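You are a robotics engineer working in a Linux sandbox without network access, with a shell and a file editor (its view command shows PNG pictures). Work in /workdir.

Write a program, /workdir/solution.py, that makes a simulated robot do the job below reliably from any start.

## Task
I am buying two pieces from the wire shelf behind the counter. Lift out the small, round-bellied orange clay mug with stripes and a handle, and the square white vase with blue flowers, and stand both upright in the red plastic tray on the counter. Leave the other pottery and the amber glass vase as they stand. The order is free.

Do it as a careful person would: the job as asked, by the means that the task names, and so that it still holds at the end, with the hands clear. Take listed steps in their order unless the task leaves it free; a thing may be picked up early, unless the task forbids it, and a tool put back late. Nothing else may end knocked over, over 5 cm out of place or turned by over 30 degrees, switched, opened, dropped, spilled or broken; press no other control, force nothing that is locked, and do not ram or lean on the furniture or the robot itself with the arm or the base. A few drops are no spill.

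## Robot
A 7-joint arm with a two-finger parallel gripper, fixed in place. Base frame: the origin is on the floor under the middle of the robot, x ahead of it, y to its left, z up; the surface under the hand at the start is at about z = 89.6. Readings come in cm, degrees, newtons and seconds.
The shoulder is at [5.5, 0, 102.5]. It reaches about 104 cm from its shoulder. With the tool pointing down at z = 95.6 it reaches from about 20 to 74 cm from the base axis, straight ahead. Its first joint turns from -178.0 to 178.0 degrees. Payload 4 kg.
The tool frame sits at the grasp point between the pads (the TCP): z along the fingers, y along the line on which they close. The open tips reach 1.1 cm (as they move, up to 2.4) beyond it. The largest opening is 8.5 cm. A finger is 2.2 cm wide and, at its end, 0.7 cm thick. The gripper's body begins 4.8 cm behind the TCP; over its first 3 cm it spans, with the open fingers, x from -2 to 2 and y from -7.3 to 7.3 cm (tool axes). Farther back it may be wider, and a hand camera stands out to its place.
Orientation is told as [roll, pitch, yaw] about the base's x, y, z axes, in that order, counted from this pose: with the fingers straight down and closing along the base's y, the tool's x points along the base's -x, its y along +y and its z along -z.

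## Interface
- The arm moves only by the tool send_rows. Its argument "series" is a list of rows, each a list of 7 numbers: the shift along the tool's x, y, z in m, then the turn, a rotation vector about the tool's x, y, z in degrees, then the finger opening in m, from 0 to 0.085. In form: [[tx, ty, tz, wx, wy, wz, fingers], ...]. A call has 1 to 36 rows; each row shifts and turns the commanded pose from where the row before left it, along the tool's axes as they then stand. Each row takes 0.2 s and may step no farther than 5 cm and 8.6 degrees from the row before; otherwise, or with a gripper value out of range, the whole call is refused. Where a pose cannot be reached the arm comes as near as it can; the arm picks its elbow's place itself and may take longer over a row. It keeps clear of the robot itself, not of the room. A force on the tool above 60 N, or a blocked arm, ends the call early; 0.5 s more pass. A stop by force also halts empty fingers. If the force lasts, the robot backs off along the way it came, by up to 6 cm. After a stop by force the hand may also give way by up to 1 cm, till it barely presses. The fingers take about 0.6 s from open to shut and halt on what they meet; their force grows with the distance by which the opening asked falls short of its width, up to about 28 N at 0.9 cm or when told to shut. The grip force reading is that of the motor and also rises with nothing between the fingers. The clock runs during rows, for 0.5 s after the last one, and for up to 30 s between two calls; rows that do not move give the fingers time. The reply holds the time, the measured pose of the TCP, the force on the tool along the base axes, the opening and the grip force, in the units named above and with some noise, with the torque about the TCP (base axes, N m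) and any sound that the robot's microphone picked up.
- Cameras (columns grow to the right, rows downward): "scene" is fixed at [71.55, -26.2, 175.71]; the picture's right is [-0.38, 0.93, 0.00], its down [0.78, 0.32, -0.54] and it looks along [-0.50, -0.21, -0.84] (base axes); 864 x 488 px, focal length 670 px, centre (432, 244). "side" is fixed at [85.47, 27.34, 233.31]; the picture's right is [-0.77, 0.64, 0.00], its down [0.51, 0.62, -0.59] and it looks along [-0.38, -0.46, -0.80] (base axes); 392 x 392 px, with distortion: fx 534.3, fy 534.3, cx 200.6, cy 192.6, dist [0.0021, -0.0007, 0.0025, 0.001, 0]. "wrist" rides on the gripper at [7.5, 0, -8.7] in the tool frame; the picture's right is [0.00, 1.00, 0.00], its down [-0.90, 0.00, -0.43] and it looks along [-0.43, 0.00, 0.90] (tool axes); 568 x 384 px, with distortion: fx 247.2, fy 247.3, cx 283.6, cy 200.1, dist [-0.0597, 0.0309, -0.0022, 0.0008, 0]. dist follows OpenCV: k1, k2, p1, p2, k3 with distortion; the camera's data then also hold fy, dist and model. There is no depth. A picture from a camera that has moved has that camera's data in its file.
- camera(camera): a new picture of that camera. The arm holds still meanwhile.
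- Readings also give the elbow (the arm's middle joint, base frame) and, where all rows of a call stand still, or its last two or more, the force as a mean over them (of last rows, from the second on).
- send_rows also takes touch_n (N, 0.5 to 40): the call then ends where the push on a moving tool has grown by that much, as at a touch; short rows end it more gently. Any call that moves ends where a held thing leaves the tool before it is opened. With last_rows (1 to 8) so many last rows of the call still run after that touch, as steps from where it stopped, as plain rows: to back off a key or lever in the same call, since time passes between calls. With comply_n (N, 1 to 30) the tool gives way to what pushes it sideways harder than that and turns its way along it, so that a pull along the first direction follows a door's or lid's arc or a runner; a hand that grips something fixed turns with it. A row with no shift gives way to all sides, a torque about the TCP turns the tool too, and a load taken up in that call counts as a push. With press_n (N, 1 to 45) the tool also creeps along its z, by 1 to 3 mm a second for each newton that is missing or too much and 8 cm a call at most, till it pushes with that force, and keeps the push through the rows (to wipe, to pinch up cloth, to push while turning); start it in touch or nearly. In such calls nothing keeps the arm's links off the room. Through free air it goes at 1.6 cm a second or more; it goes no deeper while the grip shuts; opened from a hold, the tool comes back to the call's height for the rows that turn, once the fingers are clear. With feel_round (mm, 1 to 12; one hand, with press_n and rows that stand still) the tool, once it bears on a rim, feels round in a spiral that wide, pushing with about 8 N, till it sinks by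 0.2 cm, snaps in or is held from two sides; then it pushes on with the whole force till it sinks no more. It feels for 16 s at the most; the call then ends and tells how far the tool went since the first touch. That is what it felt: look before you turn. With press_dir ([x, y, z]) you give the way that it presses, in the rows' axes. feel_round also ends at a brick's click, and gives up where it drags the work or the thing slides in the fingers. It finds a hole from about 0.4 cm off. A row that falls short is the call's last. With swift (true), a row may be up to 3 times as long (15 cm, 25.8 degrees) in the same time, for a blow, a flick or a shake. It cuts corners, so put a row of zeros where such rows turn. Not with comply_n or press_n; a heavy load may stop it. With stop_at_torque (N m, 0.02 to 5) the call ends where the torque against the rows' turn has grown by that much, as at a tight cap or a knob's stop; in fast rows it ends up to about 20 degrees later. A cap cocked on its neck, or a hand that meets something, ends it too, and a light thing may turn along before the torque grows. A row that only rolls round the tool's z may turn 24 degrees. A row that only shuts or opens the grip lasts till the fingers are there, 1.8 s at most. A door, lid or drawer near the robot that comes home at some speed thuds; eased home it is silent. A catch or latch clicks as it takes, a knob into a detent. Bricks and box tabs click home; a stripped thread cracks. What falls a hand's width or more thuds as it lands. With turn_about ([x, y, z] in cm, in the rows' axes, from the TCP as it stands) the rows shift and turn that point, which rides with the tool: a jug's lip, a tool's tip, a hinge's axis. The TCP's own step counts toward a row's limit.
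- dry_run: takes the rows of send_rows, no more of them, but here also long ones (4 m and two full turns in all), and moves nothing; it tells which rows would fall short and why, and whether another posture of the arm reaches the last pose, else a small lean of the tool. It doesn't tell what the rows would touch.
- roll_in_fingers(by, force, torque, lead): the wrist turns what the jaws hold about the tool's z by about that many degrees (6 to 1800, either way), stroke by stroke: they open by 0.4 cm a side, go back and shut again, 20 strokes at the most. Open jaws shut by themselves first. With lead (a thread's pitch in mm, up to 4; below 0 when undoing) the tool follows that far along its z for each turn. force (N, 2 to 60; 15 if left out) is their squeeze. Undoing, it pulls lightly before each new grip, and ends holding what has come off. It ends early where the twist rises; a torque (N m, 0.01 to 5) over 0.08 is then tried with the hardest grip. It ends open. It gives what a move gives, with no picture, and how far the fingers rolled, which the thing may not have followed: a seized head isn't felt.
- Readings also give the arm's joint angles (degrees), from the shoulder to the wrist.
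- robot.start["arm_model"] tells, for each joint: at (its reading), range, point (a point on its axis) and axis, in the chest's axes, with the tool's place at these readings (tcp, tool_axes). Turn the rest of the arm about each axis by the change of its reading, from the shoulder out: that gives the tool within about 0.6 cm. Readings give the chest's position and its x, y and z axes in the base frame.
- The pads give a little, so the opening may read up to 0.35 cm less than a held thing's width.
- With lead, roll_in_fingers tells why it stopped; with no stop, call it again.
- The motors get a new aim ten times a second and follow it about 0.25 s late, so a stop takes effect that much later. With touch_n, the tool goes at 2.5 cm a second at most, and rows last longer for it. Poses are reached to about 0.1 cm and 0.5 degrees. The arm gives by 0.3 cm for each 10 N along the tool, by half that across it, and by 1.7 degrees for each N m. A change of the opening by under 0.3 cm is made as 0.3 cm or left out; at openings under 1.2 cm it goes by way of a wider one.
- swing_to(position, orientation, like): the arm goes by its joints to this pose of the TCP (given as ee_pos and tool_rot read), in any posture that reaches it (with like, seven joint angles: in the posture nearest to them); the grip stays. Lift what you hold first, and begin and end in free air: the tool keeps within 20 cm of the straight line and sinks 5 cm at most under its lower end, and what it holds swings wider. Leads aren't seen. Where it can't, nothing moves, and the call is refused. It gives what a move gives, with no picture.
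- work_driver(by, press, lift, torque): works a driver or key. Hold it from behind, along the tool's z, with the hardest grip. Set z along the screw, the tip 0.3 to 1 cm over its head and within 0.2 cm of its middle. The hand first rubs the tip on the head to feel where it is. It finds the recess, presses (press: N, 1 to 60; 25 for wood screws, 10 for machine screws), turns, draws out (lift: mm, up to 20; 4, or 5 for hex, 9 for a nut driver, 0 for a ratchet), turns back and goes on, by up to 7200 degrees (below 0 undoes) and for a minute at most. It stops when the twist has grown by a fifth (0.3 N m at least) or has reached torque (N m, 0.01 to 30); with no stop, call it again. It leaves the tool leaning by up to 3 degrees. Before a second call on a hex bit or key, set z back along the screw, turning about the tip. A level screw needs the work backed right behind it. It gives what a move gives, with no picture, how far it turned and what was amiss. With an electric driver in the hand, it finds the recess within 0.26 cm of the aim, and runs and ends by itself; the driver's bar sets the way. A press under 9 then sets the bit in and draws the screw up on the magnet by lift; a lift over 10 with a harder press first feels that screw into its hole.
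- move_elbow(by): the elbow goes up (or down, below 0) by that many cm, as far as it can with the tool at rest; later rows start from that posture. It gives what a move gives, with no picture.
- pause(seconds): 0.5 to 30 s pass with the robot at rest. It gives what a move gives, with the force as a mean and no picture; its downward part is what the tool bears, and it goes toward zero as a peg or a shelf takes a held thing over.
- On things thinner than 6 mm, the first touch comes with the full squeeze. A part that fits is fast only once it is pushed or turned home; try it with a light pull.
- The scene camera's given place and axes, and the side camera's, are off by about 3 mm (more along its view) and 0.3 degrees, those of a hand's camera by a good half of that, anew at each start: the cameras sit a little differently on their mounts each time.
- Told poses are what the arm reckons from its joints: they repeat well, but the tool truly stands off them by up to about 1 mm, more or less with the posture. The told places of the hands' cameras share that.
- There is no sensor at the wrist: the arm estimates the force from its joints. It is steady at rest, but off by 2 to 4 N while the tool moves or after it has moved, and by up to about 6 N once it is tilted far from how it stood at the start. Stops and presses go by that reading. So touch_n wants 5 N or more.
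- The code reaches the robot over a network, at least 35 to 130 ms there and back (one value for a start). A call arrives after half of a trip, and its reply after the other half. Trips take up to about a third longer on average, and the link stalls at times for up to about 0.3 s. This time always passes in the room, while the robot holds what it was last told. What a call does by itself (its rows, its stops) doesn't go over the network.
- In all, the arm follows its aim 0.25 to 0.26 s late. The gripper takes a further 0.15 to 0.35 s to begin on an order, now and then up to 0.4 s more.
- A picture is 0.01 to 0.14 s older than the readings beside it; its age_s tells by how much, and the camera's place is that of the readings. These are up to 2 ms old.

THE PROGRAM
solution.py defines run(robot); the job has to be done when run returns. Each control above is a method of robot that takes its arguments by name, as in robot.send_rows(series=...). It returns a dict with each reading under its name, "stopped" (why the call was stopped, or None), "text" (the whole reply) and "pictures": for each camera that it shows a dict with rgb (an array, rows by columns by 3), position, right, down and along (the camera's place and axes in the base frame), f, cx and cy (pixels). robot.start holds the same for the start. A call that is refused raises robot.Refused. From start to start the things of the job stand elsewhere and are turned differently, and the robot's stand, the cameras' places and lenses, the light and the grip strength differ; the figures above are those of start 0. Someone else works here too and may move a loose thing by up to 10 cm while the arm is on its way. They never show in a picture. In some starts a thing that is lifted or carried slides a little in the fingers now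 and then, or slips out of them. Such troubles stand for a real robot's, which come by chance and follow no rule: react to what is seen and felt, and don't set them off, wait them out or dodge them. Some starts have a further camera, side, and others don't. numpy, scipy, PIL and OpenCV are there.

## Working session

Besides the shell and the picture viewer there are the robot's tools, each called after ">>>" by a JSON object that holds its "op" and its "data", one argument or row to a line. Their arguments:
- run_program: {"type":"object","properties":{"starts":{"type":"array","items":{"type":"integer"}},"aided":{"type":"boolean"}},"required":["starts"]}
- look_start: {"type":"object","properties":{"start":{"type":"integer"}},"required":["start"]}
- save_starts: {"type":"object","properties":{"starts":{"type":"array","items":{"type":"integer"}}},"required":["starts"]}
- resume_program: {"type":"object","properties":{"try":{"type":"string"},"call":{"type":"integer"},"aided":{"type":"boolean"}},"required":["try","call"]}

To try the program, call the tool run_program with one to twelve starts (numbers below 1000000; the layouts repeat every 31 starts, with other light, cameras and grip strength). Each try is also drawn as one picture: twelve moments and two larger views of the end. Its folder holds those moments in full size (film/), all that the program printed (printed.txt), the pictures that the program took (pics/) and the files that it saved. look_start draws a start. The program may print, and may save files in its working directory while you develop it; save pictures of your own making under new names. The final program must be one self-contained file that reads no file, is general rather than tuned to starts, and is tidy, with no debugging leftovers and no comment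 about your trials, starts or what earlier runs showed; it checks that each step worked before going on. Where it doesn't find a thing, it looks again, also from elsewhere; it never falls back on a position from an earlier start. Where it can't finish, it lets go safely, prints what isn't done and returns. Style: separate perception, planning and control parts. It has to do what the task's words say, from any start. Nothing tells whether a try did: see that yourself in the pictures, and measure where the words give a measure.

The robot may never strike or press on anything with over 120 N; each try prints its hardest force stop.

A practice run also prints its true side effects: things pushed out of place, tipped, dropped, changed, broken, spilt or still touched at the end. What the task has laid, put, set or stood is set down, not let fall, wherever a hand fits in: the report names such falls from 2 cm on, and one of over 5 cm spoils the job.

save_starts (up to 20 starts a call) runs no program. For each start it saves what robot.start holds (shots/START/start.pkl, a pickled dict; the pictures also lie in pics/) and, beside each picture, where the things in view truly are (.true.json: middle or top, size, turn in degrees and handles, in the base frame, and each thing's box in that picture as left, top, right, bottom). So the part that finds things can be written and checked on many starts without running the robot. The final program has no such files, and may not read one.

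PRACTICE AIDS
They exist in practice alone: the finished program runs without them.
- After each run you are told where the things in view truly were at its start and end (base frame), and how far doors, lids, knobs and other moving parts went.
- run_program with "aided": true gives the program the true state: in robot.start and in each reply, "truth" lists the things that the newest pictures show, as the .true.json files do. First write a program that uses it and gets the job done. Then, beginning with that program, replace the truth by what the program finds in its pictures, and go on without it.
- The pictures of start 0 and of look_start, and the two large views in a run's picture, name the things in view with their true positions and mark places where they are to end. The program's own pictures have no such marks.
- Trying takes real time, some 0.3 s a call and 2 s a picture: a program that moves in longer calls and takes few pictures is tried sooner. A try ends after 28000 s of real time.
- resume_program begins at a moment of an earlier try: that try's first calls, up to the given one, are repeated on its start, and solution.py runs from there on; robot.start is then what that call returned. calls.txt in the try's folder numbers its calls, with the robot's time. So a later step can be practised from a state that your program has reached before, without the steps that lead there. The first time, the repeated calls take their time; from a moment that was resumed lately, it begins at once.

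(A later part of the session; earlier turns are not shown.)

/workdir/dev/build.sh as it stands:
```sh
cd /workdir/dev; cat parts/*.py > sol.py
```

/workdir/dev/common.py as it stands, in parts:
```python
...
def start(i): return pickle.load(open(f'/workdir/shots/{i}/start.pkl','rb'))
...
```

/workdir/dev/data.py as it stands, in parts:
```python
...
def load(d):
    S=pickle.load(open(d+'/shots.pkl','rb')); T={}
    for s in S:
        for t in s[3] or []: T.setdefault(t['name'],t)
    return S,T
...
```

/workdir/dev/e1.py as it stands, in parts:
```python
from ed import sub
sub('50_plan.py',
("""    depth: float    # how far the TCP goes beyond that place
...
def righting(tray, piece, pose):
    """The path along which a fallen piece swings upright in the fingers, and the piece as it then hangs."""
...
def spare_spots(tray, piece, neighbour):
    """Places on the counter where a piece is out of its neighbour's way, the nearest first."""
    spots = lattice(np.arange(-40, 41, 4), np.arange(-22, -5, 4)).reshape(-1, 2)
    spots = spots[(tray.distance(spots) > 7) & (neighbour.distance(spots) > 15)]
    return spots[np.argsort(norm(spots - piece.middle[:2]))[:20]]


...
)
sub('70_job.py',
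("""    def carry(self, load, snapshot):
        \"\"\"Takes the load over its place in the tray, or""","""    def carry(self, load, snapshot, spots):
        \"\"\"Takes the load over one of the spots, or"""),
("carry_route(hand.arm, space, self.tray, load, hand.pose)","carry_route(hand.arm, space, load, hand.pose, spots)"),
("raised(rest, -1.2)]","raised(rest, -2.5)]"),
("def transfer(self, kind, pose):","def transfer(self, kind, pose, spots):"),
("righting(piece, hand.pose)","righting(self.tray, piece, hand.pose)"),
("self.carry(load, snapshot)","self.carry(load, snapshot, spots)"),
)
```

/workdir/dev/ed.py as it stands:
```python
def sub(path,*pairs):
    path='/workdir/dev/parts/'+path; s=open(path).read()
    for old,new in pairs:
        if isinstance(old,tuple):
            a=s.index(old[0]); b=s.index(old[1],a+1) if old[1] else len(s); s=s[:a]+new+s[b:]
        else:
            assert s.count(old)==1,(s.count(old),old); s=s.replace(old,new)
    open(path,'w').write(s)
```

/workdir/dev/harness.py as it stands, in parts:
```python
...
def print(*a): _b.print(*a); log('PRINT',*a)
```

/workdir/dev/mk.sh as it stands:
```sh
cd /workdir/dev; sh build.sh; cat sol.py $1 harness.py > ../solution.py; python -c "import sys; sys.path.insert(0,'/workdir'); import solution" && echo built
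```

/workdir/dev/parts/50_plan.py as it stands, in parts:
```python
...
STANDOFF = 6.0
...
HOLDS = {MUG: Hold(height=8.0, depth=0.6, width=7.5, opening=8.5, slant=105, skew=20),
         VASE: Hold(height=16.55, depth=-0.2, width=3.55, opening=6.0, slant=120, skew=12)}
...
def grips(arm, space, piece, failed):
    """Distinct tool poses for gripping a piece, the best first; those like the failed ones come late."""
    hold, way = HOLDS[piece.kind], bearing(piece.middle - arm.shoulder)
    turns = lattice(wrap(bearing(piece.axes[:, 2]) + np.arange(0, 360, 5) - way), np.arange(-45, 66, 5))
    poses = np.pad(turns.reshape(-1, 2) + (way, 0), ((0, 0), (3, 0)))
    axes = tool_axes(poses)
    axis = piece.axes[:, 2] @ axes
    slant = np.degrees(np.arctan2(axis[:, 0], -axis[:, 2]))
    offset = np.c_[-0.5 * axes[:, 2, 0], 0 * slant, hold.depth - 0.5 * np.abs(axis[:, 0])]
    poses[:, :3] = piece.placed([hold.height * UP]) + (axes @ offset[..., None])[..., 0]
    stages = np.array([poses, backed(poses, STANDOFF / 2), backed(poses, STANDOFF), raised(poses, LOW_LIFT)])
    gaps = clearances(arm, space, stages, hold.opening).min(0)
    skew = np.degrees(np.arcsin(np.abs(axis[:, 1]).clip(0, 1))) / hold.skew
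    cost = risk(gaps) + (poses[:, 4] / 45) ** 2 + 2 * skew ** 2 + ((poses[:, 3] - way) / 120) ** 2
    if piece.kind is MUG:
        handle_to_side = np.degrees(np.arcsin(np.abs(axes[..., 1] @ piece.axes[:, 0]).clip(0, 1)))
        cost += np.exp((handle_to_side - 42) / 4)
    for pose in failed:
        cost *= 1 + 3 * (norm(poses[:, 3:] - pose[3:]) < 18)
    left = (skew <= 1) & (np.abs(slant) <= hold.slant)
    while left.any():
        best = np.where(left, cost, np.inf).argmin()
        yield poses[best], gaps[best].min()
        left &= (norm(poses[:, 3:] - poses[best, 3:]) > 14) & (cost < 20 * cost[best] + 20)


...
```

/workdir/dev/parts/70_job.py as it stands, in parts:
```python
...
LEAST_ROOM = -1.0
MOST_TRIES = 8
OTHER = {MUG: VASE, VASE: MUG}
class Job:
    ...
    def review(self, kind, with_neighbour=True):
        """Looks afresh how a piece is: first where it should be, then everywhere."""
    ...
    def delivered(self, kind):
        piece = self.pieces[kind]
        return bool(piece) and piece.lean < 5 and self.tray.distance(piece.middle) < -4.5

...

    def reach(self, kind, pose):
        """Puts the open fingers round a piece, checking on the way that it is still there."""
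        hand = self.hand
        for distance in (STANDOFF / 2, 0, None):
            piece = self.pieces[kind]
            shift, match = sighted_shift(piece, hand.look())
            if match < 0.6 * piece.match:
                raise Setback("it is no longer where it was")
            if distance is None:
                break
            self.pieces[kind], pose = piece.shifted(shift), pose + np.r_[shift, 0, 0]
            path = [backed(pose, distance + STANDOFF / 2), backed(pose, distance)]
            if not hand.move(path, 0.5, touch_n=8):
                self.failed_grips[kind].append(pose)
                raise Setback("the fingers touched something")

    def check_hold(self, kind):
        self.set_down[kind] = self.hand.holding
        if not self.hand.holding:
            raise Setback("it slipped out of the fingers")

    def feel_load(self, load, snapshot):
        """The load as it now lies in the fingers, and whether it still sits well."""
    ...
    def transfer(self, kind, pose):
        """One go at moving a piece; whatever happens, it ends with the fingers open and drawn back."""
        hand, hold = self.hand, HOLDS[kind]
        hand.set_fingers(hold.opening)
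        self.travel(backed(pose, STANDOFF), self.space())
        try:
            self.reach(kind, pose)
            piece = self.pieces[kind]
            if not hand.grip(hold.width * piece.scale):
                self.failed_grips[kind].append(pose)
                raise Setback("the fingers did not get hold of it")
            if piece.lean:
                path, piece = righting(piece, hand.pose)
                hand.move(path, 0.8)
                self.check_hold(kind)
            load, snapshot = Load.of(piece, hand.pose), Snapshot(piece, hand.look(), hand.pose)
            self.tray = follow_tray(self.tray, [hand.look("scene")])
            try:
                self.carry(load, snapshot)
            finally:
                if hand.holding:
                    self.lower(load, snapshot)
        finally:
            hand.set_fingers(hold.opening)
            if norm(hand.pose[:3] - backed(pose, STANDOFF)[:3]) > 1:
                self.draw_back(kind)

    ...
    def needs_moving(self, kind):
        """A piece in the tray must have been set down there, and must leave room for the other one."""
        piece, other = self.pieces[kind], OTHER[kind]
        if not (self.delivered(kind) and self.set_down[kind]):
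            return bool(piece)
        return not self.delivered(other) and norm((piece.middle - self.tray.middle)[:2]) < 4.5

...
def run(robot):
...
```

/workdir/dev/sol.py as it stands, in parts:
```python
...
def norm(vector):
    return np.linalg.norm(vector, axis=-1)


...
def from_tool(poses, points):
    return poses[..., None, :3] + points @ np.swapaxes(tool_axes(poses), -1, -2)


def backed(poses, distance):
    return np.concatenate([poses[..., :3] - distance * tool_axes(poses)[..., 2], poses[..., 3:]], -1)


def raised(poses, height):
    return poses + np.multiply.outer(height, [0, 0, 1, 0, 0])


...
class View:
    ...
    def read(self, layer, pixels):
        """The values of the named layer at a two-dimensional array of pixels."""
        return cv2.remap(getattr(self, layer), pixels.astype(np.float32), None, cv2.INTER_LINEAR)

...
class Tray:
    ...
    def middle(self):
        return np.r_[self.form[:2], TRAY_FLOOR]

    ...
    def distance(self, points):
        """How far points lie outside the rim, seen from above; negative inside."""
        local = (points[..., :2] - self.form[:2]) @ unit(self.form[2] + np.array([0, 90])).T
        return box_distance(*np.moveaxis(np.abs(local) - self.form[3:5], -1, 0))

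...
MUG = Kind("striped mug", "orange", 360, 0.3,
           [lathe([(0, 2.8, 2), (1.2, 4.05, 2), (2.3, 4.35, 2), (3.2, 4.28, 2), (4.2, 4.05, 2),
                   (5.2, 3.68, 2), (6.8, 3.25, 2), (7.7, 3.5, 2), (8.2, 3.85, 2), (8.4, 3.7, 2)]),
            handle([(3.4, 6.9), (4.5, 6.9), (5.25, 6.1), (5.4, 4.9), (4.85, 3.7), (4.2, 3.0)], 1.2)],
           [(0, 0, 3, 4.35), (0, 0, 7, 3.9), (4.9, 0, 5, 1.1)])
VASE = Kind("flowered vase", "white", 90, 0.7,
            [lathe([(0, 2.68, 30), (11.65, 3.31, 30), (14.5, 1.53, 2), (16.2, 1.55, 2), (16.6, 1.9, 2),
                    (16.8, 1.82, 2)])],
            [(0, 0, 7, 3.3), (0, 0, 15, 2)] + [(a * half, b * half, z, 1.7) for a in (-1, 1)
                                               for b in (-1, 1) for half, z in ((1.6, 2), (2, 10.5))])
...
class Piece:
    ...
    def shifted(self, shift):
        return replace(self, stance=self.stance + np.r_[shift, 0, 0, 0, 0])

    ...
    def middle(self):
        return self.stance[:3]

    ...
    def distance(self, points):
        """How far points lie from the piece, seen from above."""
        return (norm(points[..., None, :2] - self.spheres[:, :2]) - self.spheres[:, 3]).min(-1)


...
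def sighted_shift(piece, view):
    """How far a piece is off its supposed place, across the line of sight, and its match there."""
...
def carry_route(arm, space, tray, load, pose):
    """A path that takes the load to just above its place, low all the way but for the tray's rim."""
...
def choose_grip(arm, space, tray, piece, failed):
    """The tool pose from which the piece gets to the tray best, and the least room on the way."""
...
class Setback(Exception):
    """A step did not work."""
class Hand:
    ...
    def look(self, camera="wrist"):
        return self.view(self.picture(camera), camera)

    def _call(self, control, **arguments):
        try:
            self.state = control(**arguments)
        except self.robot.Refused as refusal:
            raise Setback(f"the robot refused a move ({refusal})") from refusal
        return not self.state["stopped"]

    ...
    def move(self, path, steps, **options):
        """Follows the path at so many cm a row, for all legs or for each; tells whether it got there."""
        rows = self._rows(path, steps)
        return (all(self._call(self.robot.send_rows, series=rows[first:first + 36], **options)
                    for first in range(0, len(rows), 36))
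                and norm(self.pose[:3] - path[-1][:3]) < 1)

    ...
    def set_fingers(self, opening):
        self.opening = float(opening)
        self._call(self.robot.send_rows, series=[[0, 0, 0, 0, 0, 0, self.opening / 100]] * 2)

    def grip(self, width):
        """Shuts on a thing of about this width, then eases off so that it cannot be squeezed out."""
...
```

```bash
cd /workdir/dev && python - <<'EOF'
s=open('e1.py').read()
i=s.index("sub('70_job.py'")
s=s[:i]+'''sub('70_job.py',
(("    def carry(self, load, snapshot):","            if gap < LEAST_ROOM - 0.5:"),
\'\'\'    def spots(self, kind, aside):
        """Where a piece may go: into the tray, or else out of the other one's way."""
        if aside:
            return spare_spots(self.tray, self.pieces[kind], self.pieces[OTHER[kind]])
        return tray_spots(self.hand.arm, self.tray, kind)

    def carry(self, load, snapshot, aside):
        """Takes the load over its place, or only to firm ground if it works loose."""
        hand, now = self.hand, load
        for _ in range(3):
            space = self.space(without=load.kind)
            path, gap = carry_route(hand.arm, space, load, hand.pose, self.spots(load.kind, aside))
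\'\'\'),
("raised(rest, -1.2)]","raised(rest, -2.5)]"),
("def transfer(self, kind, pose):","def transfer(self, kind, pose, aside):"),
("One go at moving a piece; whatever","Moves a piece; whatever"),
("righting(piece, hand.pose)","righting(self.tray, piece, hand.pose)"),
("self.carry(load, snapshot)","self.carry(load, snapshot, aside)"),
(("    def work(self):","\\n\\ndef run(robot):"),
\'\'\'    def attempt(self, kind, aside=False):
        """One go at a piece, and a look at what came of it. Tells whether there was room to take it."""
        pose, gap = choose_grip(self.hand.arm, self.space(without=kind), self.pieces[kind],
                                self.spots(kind, aside), self.failed_grips[kind])
        try:
            if gap < LEAST_ROOM:
                raise Setback("there is no room to take it")
            self.transfer(kind, pose, aside)
        except Setback as setback:
            print(f"The {kind.name}: {setback}. Looking again.")
        self.review(kind)
        return gap >= LEAST_ROOM

    def work(self):
        """Takes the pieces in turn; where one cannot be got at, the other goes first or makes way."""
        tries, order = {MUG: 0, VASE: 0}, [MUG, VASE]
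        while waiting := [kind for kind in order if self.needs_moving(kind) and tries[kind] < MOST_TRIES]:
            kind, other = waiting[0], OTHER[waiting[0]]
            had_room = self.attempt(kind)
            tries[kind] += 1 if had_room else 3
            if had_room or not self.pieces[kind]:
                continue
            order = [other, kind]
            if self.delivered(other) and self.pieces[kind].distance(self.pieces[other].middle) < 15:
                self.attempt(other, aside=True)
                order.reverse()
\'\'\'),
)
'''
open('e1.py','w').write(s)
EOF
python e1.py && cat > exp_drop.py <<'EOF'
_carry=Job.carry; _dropped=set()
def _drop(self,load,snapshot,aside):
    if load.kind in _dropped: return _carry(self,load,snapshot,aside)
    _dropped.add(load.kind); hand=self.hand
    rng=np.random.default_rng(int(hand.robot.start['pictures']['wrist']['rgb'].sum())+len(_dropped))
    path,gap=carry_route(hand.arm,self.space(without=load.kind),load,hand.pose,self.spots(load.kind,aside))
    mid=from_tool(path,load.middle[None])[:,0]; d=self.tray.distance(mid)
    if load.kind is MUG: w=3.*(np.abs(np.abs(mid[:,1]-1.75)-1.2)<.7)+(np.abs(d+.5)<2.5)
    else: w=2.*(np.abs(np.abs(mid[:,1]-1.75)-1.2)<.7)+(np.abs(d+.5)<3)
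    i=rng.choice(len(w),p=w/w.sum())
    hand.move(path[:1],.6) and hand.move(path[1:i+1],1.5); hand.set_fingers(8.5); hand._call(hand.robot.pause,seconds=1.5)
    self.feel_load(load,snapshot)
Job.carry=_drop
EOF
sh mk.sh exp_drop.py
```

```text
built
```

>>> {"op": "run_program", "data": {
  "starts": [34,39,40,44],
  "aided": true
}}

```text
start 34: the program ran to its end; ended at 423 s after 217 calls; force stops 0; side effects: none; picture: runs/021_start34/film.png
truly, at the start (base frame, cm): striped clay mug middle [34.2, 54.0, 94.1], turned -51.0 degrees; red tray top [31.1, 12.1, 90.3], turned 165.0 degrees; square flowered vase middle [44.2, 39.1, 98.1], turned 72.0 degrees; plastic serving tray middle [31.1, 12.1, 91.5], turned 165.0 degrees; sugar bowl lid middle [62.2, 41.3, 99.7], turned -51.0 degrees; amber glass vase middle [21.4, 47.6, 98.5], turned -51.0 degrees; sugar bowl middle [62.2, 41.3, 94.3], turned -51.0 degrees; tureen lid middle [49.8, 67.2, 108.6], turned -6.0 degrees
truly, at the end (base frame, cm): striped clay mug middle [25.2, 12.8, 94.5], turned 12.0 degrees; red tray top [31.1, 10.9, 90.3], turned 162.0 degrees; square flowered vase middle [37.7, 7.1, 98.5], turned 175.0 degrees; plastic serving tray middle [31.1, 10.9, 91.5], turned 162.0 degrees; amber glass vase middle [21.4, 47.6, 98.5], turned -51.0 degrees; sugar bowl lid middle [62.2, 41.3, 99.7], turned -51.0 degrees; sugar bowl middle [62.2, 41.3, 94.3], turned -51.0 degrees
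The striped mug: it slipped out of the fingers. Looking again.
The flowered vase: it slipped out of the fingers. Looking again.
The striped mug stands in the tray.
The flowered vase stands in the tray.

start 39: the program ran to its end; ended at 1057 s after 531 calls; force stops 0; side effects: square vase tipped; square vase was dropped, not set down; square flowered vase was let fall 7 cm into its place; picture: runs/021_start39/film.png
truly, at the start (base frame, cm): striped clay mug middle [34.4, 42.0, 93.4], turned 54.0 degrees; red tray top [30.9, 8.4, 89.6], turned 57.0 degrees; square flowered vase middle [44.3, 64.3, 97.6], turned -25.0 degrees; plastic serving tray middle [30.9, 8.4, 91.0], turned 57.0 degrees; amber glass vase middle [7.1, 49.1, 98.0], turned -41.0 degrees; sugar bowl lid middle [48.4, 50.0, 99.0], turned -41.0 degrees; sugar bowl middle [48.4, 50.0, 93.6], turned -41.0 degrees
truly, at the end (base frame, cm): striped clay mug middle [27.0, 2.6, 93.8], turned 56.0 degrees; red tray top [30.8, 8.4, 89.6], turned 57.0 degrees; square flowered vase middle [44.5, 33.7, 92.3], turned -40.0 degrees; plastic serving tray middle [30.8, 8.4, 91.0], turned 57.0 degrees; amber glass vase middle [7.1, 49.1, 98.0], turned -41.0 degrees; sugar bowl lid middle [48.4, 50.0, 99.0], turned -41.0 degrees; sugar bowl middle [48.4, 50.0, 93.6], turned -41.0 degrees
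The striped mug: it slipped out of the fingers. Looking again.
The striped mug: the fingers touched something. Looking again.
The striped mug: the fingers did not get hold of it. Looking again.
The striped mug: the fingers touched something. Looking again.
The striped mug: it slipped out of the fingers. Looking again.
The flowered vase: it slipped out of the fingers. Looking again.
The flowered vase: it is no longer where it was. Looking again.
The flowered vase: it is no longer where it was. Looking again.
The flowered vase: it is no longer where it was. Looking again.
The flowered vase: it is no longer where it was. Looking again.
The flowered vase: it is no longer where it was. Looking again.
The flowered vase: it is no longer where it was. Looking again.
The flowered vase: it is no longer where it was. Looking again.
The striped mug stands in the tray.
Not done: the flowered vase is not seen standing in the tray.

start 40: the program ran to its end; ended at 946 s after 478 calls; force stops 0; side effects: square vase tipped; square vase was dropped, not set down; square flowered vase was let fall 8 cm into its place; picture: runs/021_start40/film.png
truly, at the start (base frame, cm): striped clay mug middle [24.4, 61.9, 95.0], turned -49.0 degrees; red tray top [37.2, 15.1, 91.2], turned 124.0 degrees; square flowered vase middle [53.8, 66.6, 99.2], turned -38.0 degrees; plastic serving tray middle [37.2, 15.1, 92.4], turned 124.0 degrees
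truly, at the end (base frame, cm): striped clay mug middle [33.7, 21.1, 95.4], turned 96.0 degrees; red tray top [37.2, 15.1, 91.2], turned 124.0 degrees; square flowered vase middle [58.4, 23.4, 94.0], turned 18.0 degrees; plastic serving tray middle [37.2, 15.1, 92.4], turned 124.0 degrees; amber glass vase middle [11.0, 52.6, 99.7], turned -40.0 degrees; sugar bowl lid middle [52.3, 54.1, 100.6], turned -40.0 degrees; sugar bowl middle [52.3, 54.1, 95.2], turned -40.0 degrees
The striped mug: it slipped out of the fingers. Looking again.
The flowered vase: it slipped out of the fingers. Looking again.
The flowered vase: it is no longer where it was. Looking again.
The flowered vase: it is no longer where it was. Looking again.
The flowered vase: it is no longer where it was. Looking again.
The flowered vase: it is no longer where it was. Looking again.
The flowered vase: it is no longer where it was. Looking again.
The flowered vase: it is no longer where it was. Looking again.
The flowered vase: it is no longer where it was. Looking again.
The striped mug stands in the tray.
Not done: the flowered vase is not seen standing in the tray.

start 44: the program ran to its end; ended at 448 s after 257 calls; force stops 0; side effects: none; picture: runs/021_start44/film.png
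truly, at the start (base frame, cm): striped clay mug middle [26.9, 52.9, 94.7], turned -53.0 degrees; red tray top [22.8, 23.3, 90.9], turned -136.0 degrees; square flowered vase middle [50.7, 58.1, 99.3], turned -28.0 degrees; amber glass vase middle [12.9, 44.5, 99.8], turned -44.0 degrees; plastic serving tray middle [22.8, 23.3, 92.3], turned -136.0 degrees
truly, at the end (base frame, cm): striped clay mug middle [17.4, 18.0, 95.1], turned 20.0 degrees; red tray top [22.8, 23.3, 90.9], turned -136.0 degrees; square flowered vase middle [28.6, 29.4, 99.8], turned 20.0 degrees; plastic serving tray middle [22.8, 23.3, 92.3], turned -136.0 degrees; amber glass vase middle [12.9, 44.5, 99.8], turned -44.0 degrees; sugar bowl lid middle [54.2, 43.5, 100.0], turned -44.0 degrees; sugar bowl middle [54.2, 43.5, 94.8], turned -44.0 degrees
The striped mug: it slipped out of the fingers. Looking again.
The striped mug: it slipped out of the fingers. Looking again.
The flowered vase: it slipped out of the fingers. Looking again.
The striped mug stands in the tray.
The flowered vase stands in the tray.
```

```bash
cd /workdir && python dev/ev.py 021; grep -n "find_piece\|sighted\|choose_grip" runs/021_start39/log.txt | tail -12 | cut -c1-200;  grep -n "find_piece\|sighted\|choose_grip" runs/021_start40/log.txt | tail -8 | cut -c1-200; tail -3 runs/021_start39/log.txt | cut -c1-400; tail -3 runs/021_start40/log.txt | cut -c1-400; cat dev/look.py; cat dev/data.py
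```

```text
021_start34 v.33 m.52 v1.24 
   grip [-24.42,9.67,7.53,30.0,-15.0] 1.70 .62 .60 .50 <it slipped out of t> m.41 m.51L6 m.41 
   grip [-15.63,0.72,7.47,65.0,-5.0] 1.81 .50 .55 .47 m.60 
   grip [-5.74,7.84,16.1,105.0,25.0] 2.70 .75 .74 .63 <it slipped out of t> None v1.16L85 None v1.22L85 
   grip [18.9,-23.73,5.16,123.59,-5.0] 0.61 .55 .54 .51 v.87
021_start39 v.29 m.51 v1.18 
   grip [-6.02,7.6,7.81,110.0,15.0] 2.70 .63 .63 .51 <it slipped out of t> REFUSED79 None m.51L96 None m.47L96 
   grip [12.21,-18.27,4.72,98.88,-5.0] 1.40 .57 .52 STOP99 <the fingers touched> None m.46L96 None m.46L92 
   grip [12.33,-18.54,4.82,115.25,5.0] 1.71 .55 .51 .50 <the fingers did not> None m.46L95 None m.48L95 
   grip [11.69,-18.28,4.71,78.51,-5.0] 1.14 .54 .51 STOP165 <the fingers touched> None m.46L96 None m.46L96 
   grip [11.72,-18.45,4.66,88.83,10.0] 0.83 .59 .54 .51 <it slipped out of t> m.49 
   grip [11.77,-14.19,8.21,115.0,-15.0] 3.80 .58 .57 .51 m.58 
   grip [-12.57,31.34,16.87,155.0,45.0] 0.92 .69 .65 .63 <it slipped out of t> REFUSED285 None v1.18L88 None v1.25L88 
   grip [6.86,16.59,4.25,96.87,20.0] 1.40 .56 .44 .39 <it is no longer whe> None v1.28L87 None v1.31L87 
   grip [6.89,16.54,4.38,96.54,20.0] 1.44 .57 .46 .39 <it is no longer whe> None v1.29L86 None v1.31L87 
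   grip [6.89,16.54,4.4,96.75,20.0] 1.45 .55 .46 .39 <it is no longer whe> None v1.28L87 None v1.30L87 
   grip [6.9,16.56,4.39,96.57,20.0] 1.43 .57 .44 .39 <it is no longer whe> None v1.28L88 None v1.30L87 
   grip [6.85,16.56,4.33,96.8,20.0] 1.41 .57 .44 .39 <it is no longer whe> None v1.28L87 None v1.31L87 
   grip [6.89,16.63,4.31,96.58,20.0] 1.37 .57 .46 .39 <it is no longer whe> None v1.28L87 None v1.31L87 
   grip [6.89,16.54,4.41,96.6,20.0] 1.44 .56 .46 .38 <it is no longer whe> None v1.30L87 None v1.31L87 <the flowered vase i>
021_start40 v.30 m.62 v1.27 
   grip [-26.33,11.62,7.68,150.0,10.0] 2.67 .60 .59 .53 <it slipped out of t> m.32 m.51L79 None m.52L80 v1.25 
   grip [-1.34,14.09,5.55,111.3,25.0] 1.61 .53 .39 .32 m.64 
   grip [10.67,-13.96,8.05,95.0,-5.0] 3.93 .59 .59 .52 m.56 
   grip [-6.32,33.49,16.9,85.0,45.0] 0.90 .75 .78 .68 <it slipped out of t> None v1.18L86 None v1.14L87 
   grip [29.04,10.99,4.23,55.26,20.0] 1.82 .52 .43 .35 <it is no longer whe> None v1.18L87 None v1.20L88 
   grip [28.98,11.1,4.02,55.1,20.0] 1.78 .50 .41 .37 <it is no longer whe> None v1.16L88 None v1.23L87 
   grip [29.02,11.03,4.18,55.06,20.0] 1.83 .50 .42 .38 <it is no longer whe> None v1.19L87 None v1.17L88 
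   grip [28.97,11.1,4.05,55.51,20.0] 1.80 .51 .41 .37 <it is no longer whe> None v1.19L87 None v1.22L88 
   grip [28.95,11.11,4.03,55.58,20.0] 1.78 .50 .41 .36 <it is no longer whe> None v1.16L88 None v1.21L88 
   grip [28.98,11.06,4.14,55.1,20.0] 1.84 .50 .43 .36 <it is no longer whe> None v1.18L87 None v1.21L88 
   grip [29.0,11.03,4.09,55.11,20.0] 1.82 .50 .41 .36 <it is no longer whe> None v1.15L88 None v1.21L87 <the flowered vase i>
021_start44 v.33 m.66 v1.36 
   grip [-21.73,11.59,7.6,140.0,0.0] 2.70 .55 .53 .46 <it slipped out of t> m.64 
   grip [-21.77,11.95,7.6,140.0,0.0] 2.70 .57 .56 .49 <it slipped out of t> ROUTE0.10 m.63 
   grip [-14.09,10.04,7.69,135.0,15.0] 2.70 .64 .55 .41 m.59 
   grip [-6.73,31.3,17.58,145.0,45.0] 0.84 .72 .69 .61 <it slipped out of t> v1.38 
   grip [-7.01,31.25,17.58,150.0,45.0] 0.52 .71 .66 .58 slide [-0.77,0.72,1.03] 0.67 slide [-0.72,0.69,1.07] 0.65 v1.28 
   grip [-6.03,23.1,17.58,115.0,45.0] 2.70 .74 .74 .69 v1.37
622:  > choose_grip [6.89,16.63,4.31,96.58,20.0] 1.37 (1.8s)
628:  > sighted_shift [0.11,-0.15,0.09] 0.57 (0.0s)
631:  > sighted_shift [0.01,0.05,-0.04] 0.46 (0.0s)
634:  > sighted_shift [-0.05,0.03,-0.03] 0.39 (0.0s)
652:  > find_piece vase [7.12,8.66,3.49,86.12,-87.67,-3.22,1.01] m1.28L87 (11.8s)
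664:  > find_piece vase [7.07,8.71,3.46,86.28,-87.55,-2.44,1.01] m1.31L87 (8.1s)
666:  > choose_grip [6.89,16.54,4.41,96.6,20.0] 1.44 (1.8s)
672:  > sighted_shift [0.13,-0.05,0.03] 0.56 (0.0s)
675:  > sighted_shift [-0.02,0.06,-0.05] 0.46 (0.0s)
678:  > sighted_shift [0.05,-0.1,0.1] 0.38 (0.0s)
696:  > find_piece vase [7.12,8.65,3.47,84.69,-87.28,-2.55,1.01] m1.30L87 (11.7s)
708:  > find_piece vase [7.06,8.72,3.39,86.31,-87.64,-2.19,1.01] m1.31L87 (8.3s)
569:  > find_piece vase [25.15,4.25,3.21,61.99,-75.83,44.01,1.01] m1.18L87 (11.7s)
582:  > find_piece vase [25.12,4.2,3.22,62.25,-76.42,43.93,1.01] m1.21L88 (8.6s)
585:  > choose_grip [29.0,11.03,4.09,55.11,20.0] 1.82 (3.6s)
591:  > sighted_shift [-0.01,-0.13,0.06] 0.50 (0.0s)
594:  > sighted_shift [0.1,-0.04,-0.01] 0.41 (0.0s)
597:  > sighted_shift [-0.06,-0.09,0.11] 0.36 (0.0s)
616:  > find_piece vase [25.11,4.3,3.17,61.55,-76.37,44.0,1.01] m1.15L88 (12.0s)
629:  > find_piece vase [25.11,4.21,3.29,61.85,-76.17,43.59,1.01] m1.21L87 (8.8s)
531 travel/swing/_call t 1057.2 [-0.0,-11.0,30.0,90.1,20.1] F [2.3,-1.9,0.8] w 6.0 0.1 q [48,-15,-1,96,0,79,0]   mug[14.5,-26.2,4.8] y97 t0 vase[7.3,8.8,3.3] y1 t87
PRINT The striped mug stands in the tray.
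PRINT Not done: the flowered vase is not seen standing in the tray.
478 travel/swing/_call t 946.1 [-0.0,-11.0,30.0,90.1,19.9] F [-0.3,-0.6,-0.4] w 6.05 0.0 q [50,-7,0,87,0,80,0]   mug[7.8,-13.6,4.9] y136 t0 vase[25.1,4.2,3.5] y58 t87
PRINT The striped mug stands in the tray.
PRINT Not done: the flowered vase is not seen standing in the tray.
import sys,pickle; sys.path.insert(0,'/workdir/dev')
from common import *
S=pickle.load(open(f'/workdir/runs/{sys.argv[1]}/shots.pkl','rb'))
idx=eval(sys.argv[2]); print([(i,S[i][0],S[i][-1] if isinstance(S[i][-1],str) else '') for i in idx])
grid([S[i][1]['rgb'] for i in idx],int(sys.argv[3]),'/workdir/dev/v/a.png',float(sys.argv[4]) if len(sys.argv)>4 else 1)
import sys,pickle,glob; sys.path.insert(0,'/workdir/dev')
from common import *
MUGN, VASEN = 'striped clay mug', 'square flowered vase'
BIAS=np.array([0,0,0.])
def runs(pat='00[4-6]'): return [d for d in sorted(glob.glob(f'/workdir/runs/{pat}_*')) if glob.glob(d+'/shots.pkl')]
def load(d):
    S=pickle.load(open(d+'/shots.pkl','rb')); T={}
    for s in S:
        for t in s[3] or []: T.setdefault(t['name'],t)
    return S,T
def true_frame(T):
    """yaw, origin of the counter frame"""
    yaw,R,o=room(T); u=(R@(np.array([5.5,0])-o))[0]
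    return yaw,np.r_[o+R.T@np.array([u,-23]),T[VASEN]['foot_top_z'][0]],u
def setup(d, tags=None, cal=True):
    """views in the estimated counter frame, truth in that frame"""
    import sol
    S,T=load(d); yaw,o,u=true_frame(T); f=sol.Frame(yaw+.7,o+[.4,.4,.8])
    W=[s for s in S if s[0]=='wrist']
    first=W[:5]
    mk=lambda L,f,w=sol.Palette():[sol.View(s[1],f,w,s[2]['gripper_width']) for s in L]
    white=sol.find_palette(mk(first,f)); f=sol.refine_counter(mk([s for s in W if s[4] in('down','front')] if '/01' in d else W[1:9],f,white),f)
    if tags: W=[s for s in W if s[4].split()[0] in tags]
    V=mk(W,f,white)
    for v,s in zip(V,W): v.tag=s[4]; v.truth={t['name']:t for t in s[3]}; v.state=s[2]
    return V,T,f,sol.Frame(yaw,o),u
def setup2(d):
    """views of a run of the full program in the estimated counter frame"""
    import sol
    S,T=load(d); yaw,o,u=true_frame(T); f=sol.Frame(yaw+.7,o+[.4,.4,.8])
    W=[s for s in S if s[0]=='wrist']; sv=[s for s in W if 'survey/scan' in s[4]]
    tilt=lambda s: np.degrees(np.arccos(-s[1]['along'][2]))
    cnt=[s for s in sv if tilt(s)<15]; fr=[s for s in sv if f.inward(s[2]['ee_pos'])[1]<0]
    mk=lambda L,f,w=sol.Palette():[sol.View(s[1],f,w,s[2]['gripper_width'] if s[0]=='wrist' else None) for s in L]
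    white=sol.find_palette(mk(cnt,f)); f=sol.refine_counter(mk(fr,f,white),f)
    V=mk(S,f,white)
    for v,s in zip(V,S): v.tag=s[4]; v.cam=s[0]; v.truth={t['name']:t for t in s[3] or []}; v.state=s[2]
    return V,T,f,sol.find_tray(mk(cnt,f,white))
def overlay(piece,v,zoom=2,size=110):
    import sol
    im=np.clip(v.rgb*200,0,255).astype(np.uint8); c=v.project(piece.middle[None])[0]
    M=np.float32([[zoom,0,zoom*(size-c[0])],[0,zoom,zoom*(size-c[1])]]); im=cv2.warpAffine(im,M,(int(2*size*zoom),)*2)
    p,n=sol.outline(piece,v)
    for a,b in zip(v.project(piece.placed(p)),v.project(piece.placed(p+.2*n))):
        cv2.line(im,tuple(int(k) for k in M@[*a,1]),tuple(int(k) for k in M@[*b,1]),(0,255,0),1)
    return im
```

```bash
cd /workdir && grep -n "reach/\|grip/\|find_piece mug\|find_piece  mug" runs/021_start39/log.txt | head -28 | cut -c1-260
```

```text
66:57 reach/move/<genexpr>/_call t 107.9 [-5.6,6.7,10.7,110.0,14.7] F [1.1,-0.5,1.7] w 8.52 0.1 q [52,18,-2,97,-4,51,17]   mug[-5.8,8.4,4.5] y95 t0 vase[-13.0,31.7,8.6] y16 t0
69:59 reach/move/<genexpr>/_call t 110.0 [-5.9,7.6,8.0,109.9,15.1] F [0.4,-1.2,1.4] w 8.52 0.0 q [52,20,-2,99,-4,46,17]   mug[-5.8,8.4,4.5] y95 t0 vase[-13.0,31.7,8.6] y16 t0
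72:61 transfer/grip/set_fingers/_call t 112.2 [-5.8,7.6,8.0,109.9,15.1] F [0.1,-1.0,4.1] w 7.64 38.5 q [52,20,-2,99,-4,46,17]   mug[-5.9,8.4,4.5] y95 t0 vase[-13.0,31.7,8.6] y16 t0
73:62 transfer/grip/set_fingers/_call t 113.7 [-5.8,7.6,8.0,110.0,15.1] F [0.6,-0.7,3.6] w 7.64 21.2 q [52,20,-2,99,-4,47,17]   mug[-5.9,8.4,4.5] y95 t0 vase[-13.0,31.7,8.6] y16 t0
98:  > find_piece  mug [11.6,-14.48,4.74,469.77,95.24,15.16,1.04] m0.51L96 (4.9s)
112:  > find_piece  mug [11.61,-14.47,4.76,616.3,95.16,14.88,1.04] m0.47L96 (4.0s)
120:97 reach/move/<genexpr>/_call t 185.3 [12.3,-18.1,7.8,98.9,-5.1] F [1.4,-0.9,-0.1] w 8.52 0.2 q [8,4,-18,119,4,62,29]   mug[11.7,-14.4,5.6] y-136 t97 vase[-13.0,31.7,8.6] y16 t0
123:99 reach/move/<genexpr>/_call t 187.4 [12.3,-18.3,5.6,98.8,-4.9] F [-0.2,-0.8,1.2] w 8.52 0.1 q [8,6,-18,122,5,57,28] stopped in row 7: the force on the tool changed by as much as was aske  mug[11.6,-14.3,5.6] y-152 t94 vase[-13.0,31.7,8.6] y16 t0
142:  > find_piece  mug [11.63,-14.47,4.58,615.83,95.11,15.02,1.04] m0.46L96 (5.1s)
156:  > find_piece  mug [11.59,-14.59,4.63,457.69,90.68,16.4,1.04] m0.46L92 (4.2s)
164:129 reach/move/<genexpr>/_call t 251.7 [12.6,-18.9,7.8,115.1,5.2] F [0.3,-0.7,2.0] w 8.52 0.0 q [-4,-2,-19,125,-6,55,63]   mug[11.7,-14.5,5.5] y-143 t97 vase[-13.0,31.7,8.6] y16 t0
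167:131 reach/move/<genexpr>/_call t 253.8 [12.4,-18.6,5.0,115.1,4.8] F [0.5,0.2,1.8] w 8.52 0.0 q [-3,1,-20,128,-5,48,60]   mug[11.7,-14.5,5.5] y-143 t97 vase[-13.0,31.7,8.6] y16 t0
170:133 transfer/grip/set_fingers/_call t 255.3 [12.5,-18.6,5.0,115.1,4.8] F [-0.2,0.2,0.5] w 6.92 0.0 q [-3,1,-20,128,-5,48,60]   mug[11.4,-14.4,5.5] y-148 t97 vase[-13.0,31.7,8.6] y16 t0
189:  > find_piece  mug [11.43,-14.42,4.68,466.34,95.14,5.64,1.04] m0.46L95 (5.1s)
203:  > find_piece  mug [11.43,-14.43,4.71,466.8,95.48,5.85,1.04] m0.48L95 (4.2s)
211:163 reach/move/<genexpr>/_call t 322.5 [11.7,-18.0,7.7,78.6,-5.1] F [0.3,-1.0,1.1] w 8.52 0.0 q [5,4,-21,119,3,62,10]   mug[11.4,-14.4,5.5] y-148 t97 vase[-13.0,31.7,8.6] y16 t0
214:165 reach/move/<genexpr>/_call t 324.6 [11.7,-18.1,5.7,78.6,-4.7] F [1.2,-0.6,0.7] w 8.52 0.1 q [5,6,-21,121,3,58,10] stopped in row 7: the force on the tool changed by as much as was aske  mug[11.4,-14.4,5.5] y-148 t97 vase[-13.0,31.7,8.6] y16 t0
233:  > find_piece  mug [11.43,-14.4,4.74,614.89,96.41,6.4,1.04] m0.46L96 (5.5s)
247:  > find_piece  mug [11.47,-14.4,4.79,651.23,96.27,6.44,1.04] m0.46L96 (5.4s)
256:195 reach/move/<genexpr>/_call t 394.5 [11.7,-19.0,7.6,88.9,10.0] F [0.2,-1.1,0.7] w 8.52 0.1 q [-10,-7,-22,130,-12,49,42]   mug[11.4,-14.4,5.5] y-148 t97 vase[-13.0,31.7,8.6] y16 t0
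259:197 reach/move/<genexpr>/_call t 396.6 [11.7,-18.6,4.6,88.9,10.0] F [0.0,-0.4,1.4] w 8.52 0.2 q [-9,-3,-24,134,-10,42,40]   mug[11.4,-14.4,5.5] y-148 t97 vase[-13.0,31.7,8.6] y16 t0
262:199 transfer/grip/set_fingers/_call t 398.5 [11.8,-18.6,4.7,88.6,10.0] F [-0.6,-0.1,1.0] w 7.64 38.4 q [-9,-4,-24,134,-10,42,39]   mug[11.3,-14.4,5.5] y-149 t97 vase[-13.0,31.7,8.6] y16 t0
263:200 transfer/grip/set_fingers/_call t 399.5 [11.8,-18.6,4.7,88.6,10.0] F [-0.4,-0.3,0.7] w 7.64 20.8 q [-9,-3,-24,134,-10,42,39]   mug[11.3,-14.4,5.5] y-149 t97 vase[-13.0,31.7,8.6] y16 t0
283:  > find_piece  mug [11.77,-14.19,4.76,112.61,0.0,0.0,1.04] m0.49 (6.4s)
292:221 reach/move/<genexpr>/_call t 452.7 [11.5,-13.7,11.2,115.2,-15.1] F [1.4,0.0,1.2] w 8.48 0.1 q [36,11,-1,105,10,76,34]   mug[11.6,-13.5,4.8] y113 t0 vase[-13.0,31.7,8.6] y16 t0
295:223 reach/move/<genexpr>/_call t 454.8 [11.8,-14.4,8.3,115.2,-14.6] F [1.0,0.8,0.8] w 8.48 0.2 q [35,12,-1,109,10,70,34]   mug[11.6,-13.5,4.8] y113 t0 vase[-13.0,31.7,8.6] y16 t0
298:225 transfer/grip/set_fingers/_call t 456.8 [11.7,-14.4,8.3,115.2,-14.6] F [0.9,0.0,0.4] w 7.48 23.5 q [35,12,-1,109,10,70,34]   mug[11.4,-13.6,4.8] y113 t0 vase[-13.0,31.7,8.6] y16 t0
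299:226 transfer/grip/set_fingers/_call t 457.8 [11.7,-14.4,8.3,115.2,-14.6] F [0.9,0.0,0.9] w 7.48 20.2 q [35,12,-1,109,10,70,34]   mug[11.4,-13.6,4.8] y113 t0 vase[-13.0,31.7,8.6] y16 t0
```

```bash
cd /workdir && sed -n 100,124p runs/021_start39/log.txt | grep pic; python dev/look.py 021_start39 "list(range(36,44))" 4 0.7
```

```text
83 pic 32 wrist
86 pic 33 wrist
89 pic 34 wrist
92 pic 35 wrist
96 pic 36 wrist
98 pic 37 wrist
[(36, 'wrist', 'transfer/reach/look/picture'), (37, 'wrist', 'transfer/reach/look/picture'), (38, 'wrist', 'review/look_at/sweep/picture'), (39, 'wrist', 'review/look_at/sweep/picture'), (40, 'wrist', 'review/look_at/sweep/picture'), (41, 'wrist', 'review/look_at/sweep/picture'), (42, 'wrist', 'review/look_at/sweep/picture'), (43, 'wrist', 'review/look_at/sweep/picture')]
```

View /workdir/dev/v/a.png

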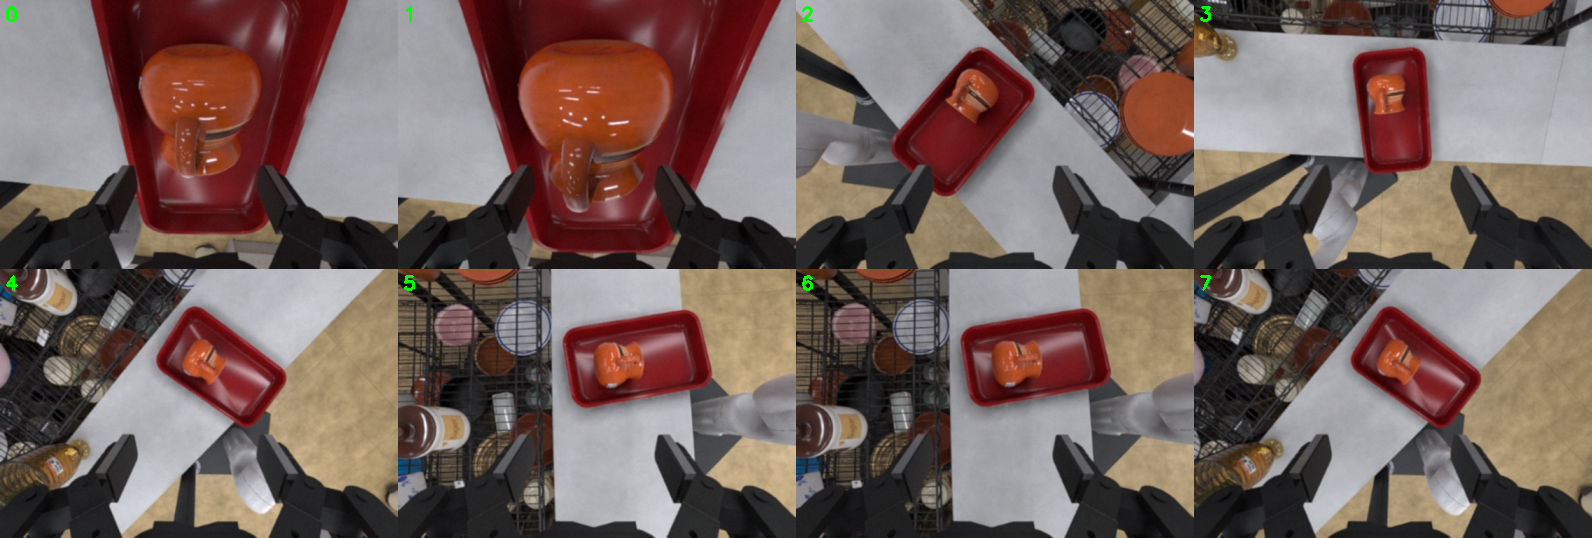

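```bash
cd /workdir/dev && cat > e2.py <<'EOF'
from ed import sub
sub('50_plan.py',
("+ 2 * skew ** 2 +","+ 4 * skew ** 2 +"),
("        cost += np.exp((handle_to_side - 42) / 4)\n","        cost += np.exp((handle_to_side - 42) / 4) + np.exp((np.abs(slant) - 78) / 8)\n"),
("(norm(poses[:, 3:] - pose[3:]) < 18)","(norm((poses - pose) / [4, 4, 4, 18, 18]) < 1)"),
)
sub('70_job.py',
(("    def reach(self, kind, pose):","    def check_hold("),
'''    def grasp(self, kind, pose):
        """Takes hold of a piece, checking on the way in that it is still there."""
        hand, expected = self.hand, self.pieces[kind].match
        for distance in (STANDOFF, STANDOFF / 2, 0):
            shift, match = sighted_shift(self.pieces[kind], hand.look())
            if match < 0.6 * expected:
                raise Setback("it is no longer where it was")
            self.pieces[kind], pose, expected = self.pieces[kind].shifted(shift), pose + np.r_[shift, 0, 0], match
            path = [backed(pose, distance), backed(pose, distance - STANDOFF / 2)]
            if distance and not hand.move(path, 0.5, touch_n=8):
                raise Setback("the fingers touched something")
        if not hand.grip(HOLDS[kind].width * self.pieces[kind].scale):
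            raise Setback("the fingers did not get hold of it")

'''),
(("            self.reach(kind, pose)","            if piece.lean:"),
'''            self.failed_grips[kind].append(pose)
            self.grasp(kind, pose)
            self.failed_grips[kind].clear()
            piece = self.pieces[kind]
'''),
)
EOF
python e2.py && sh mk.sh exp_drop.py
```

```text
built
```

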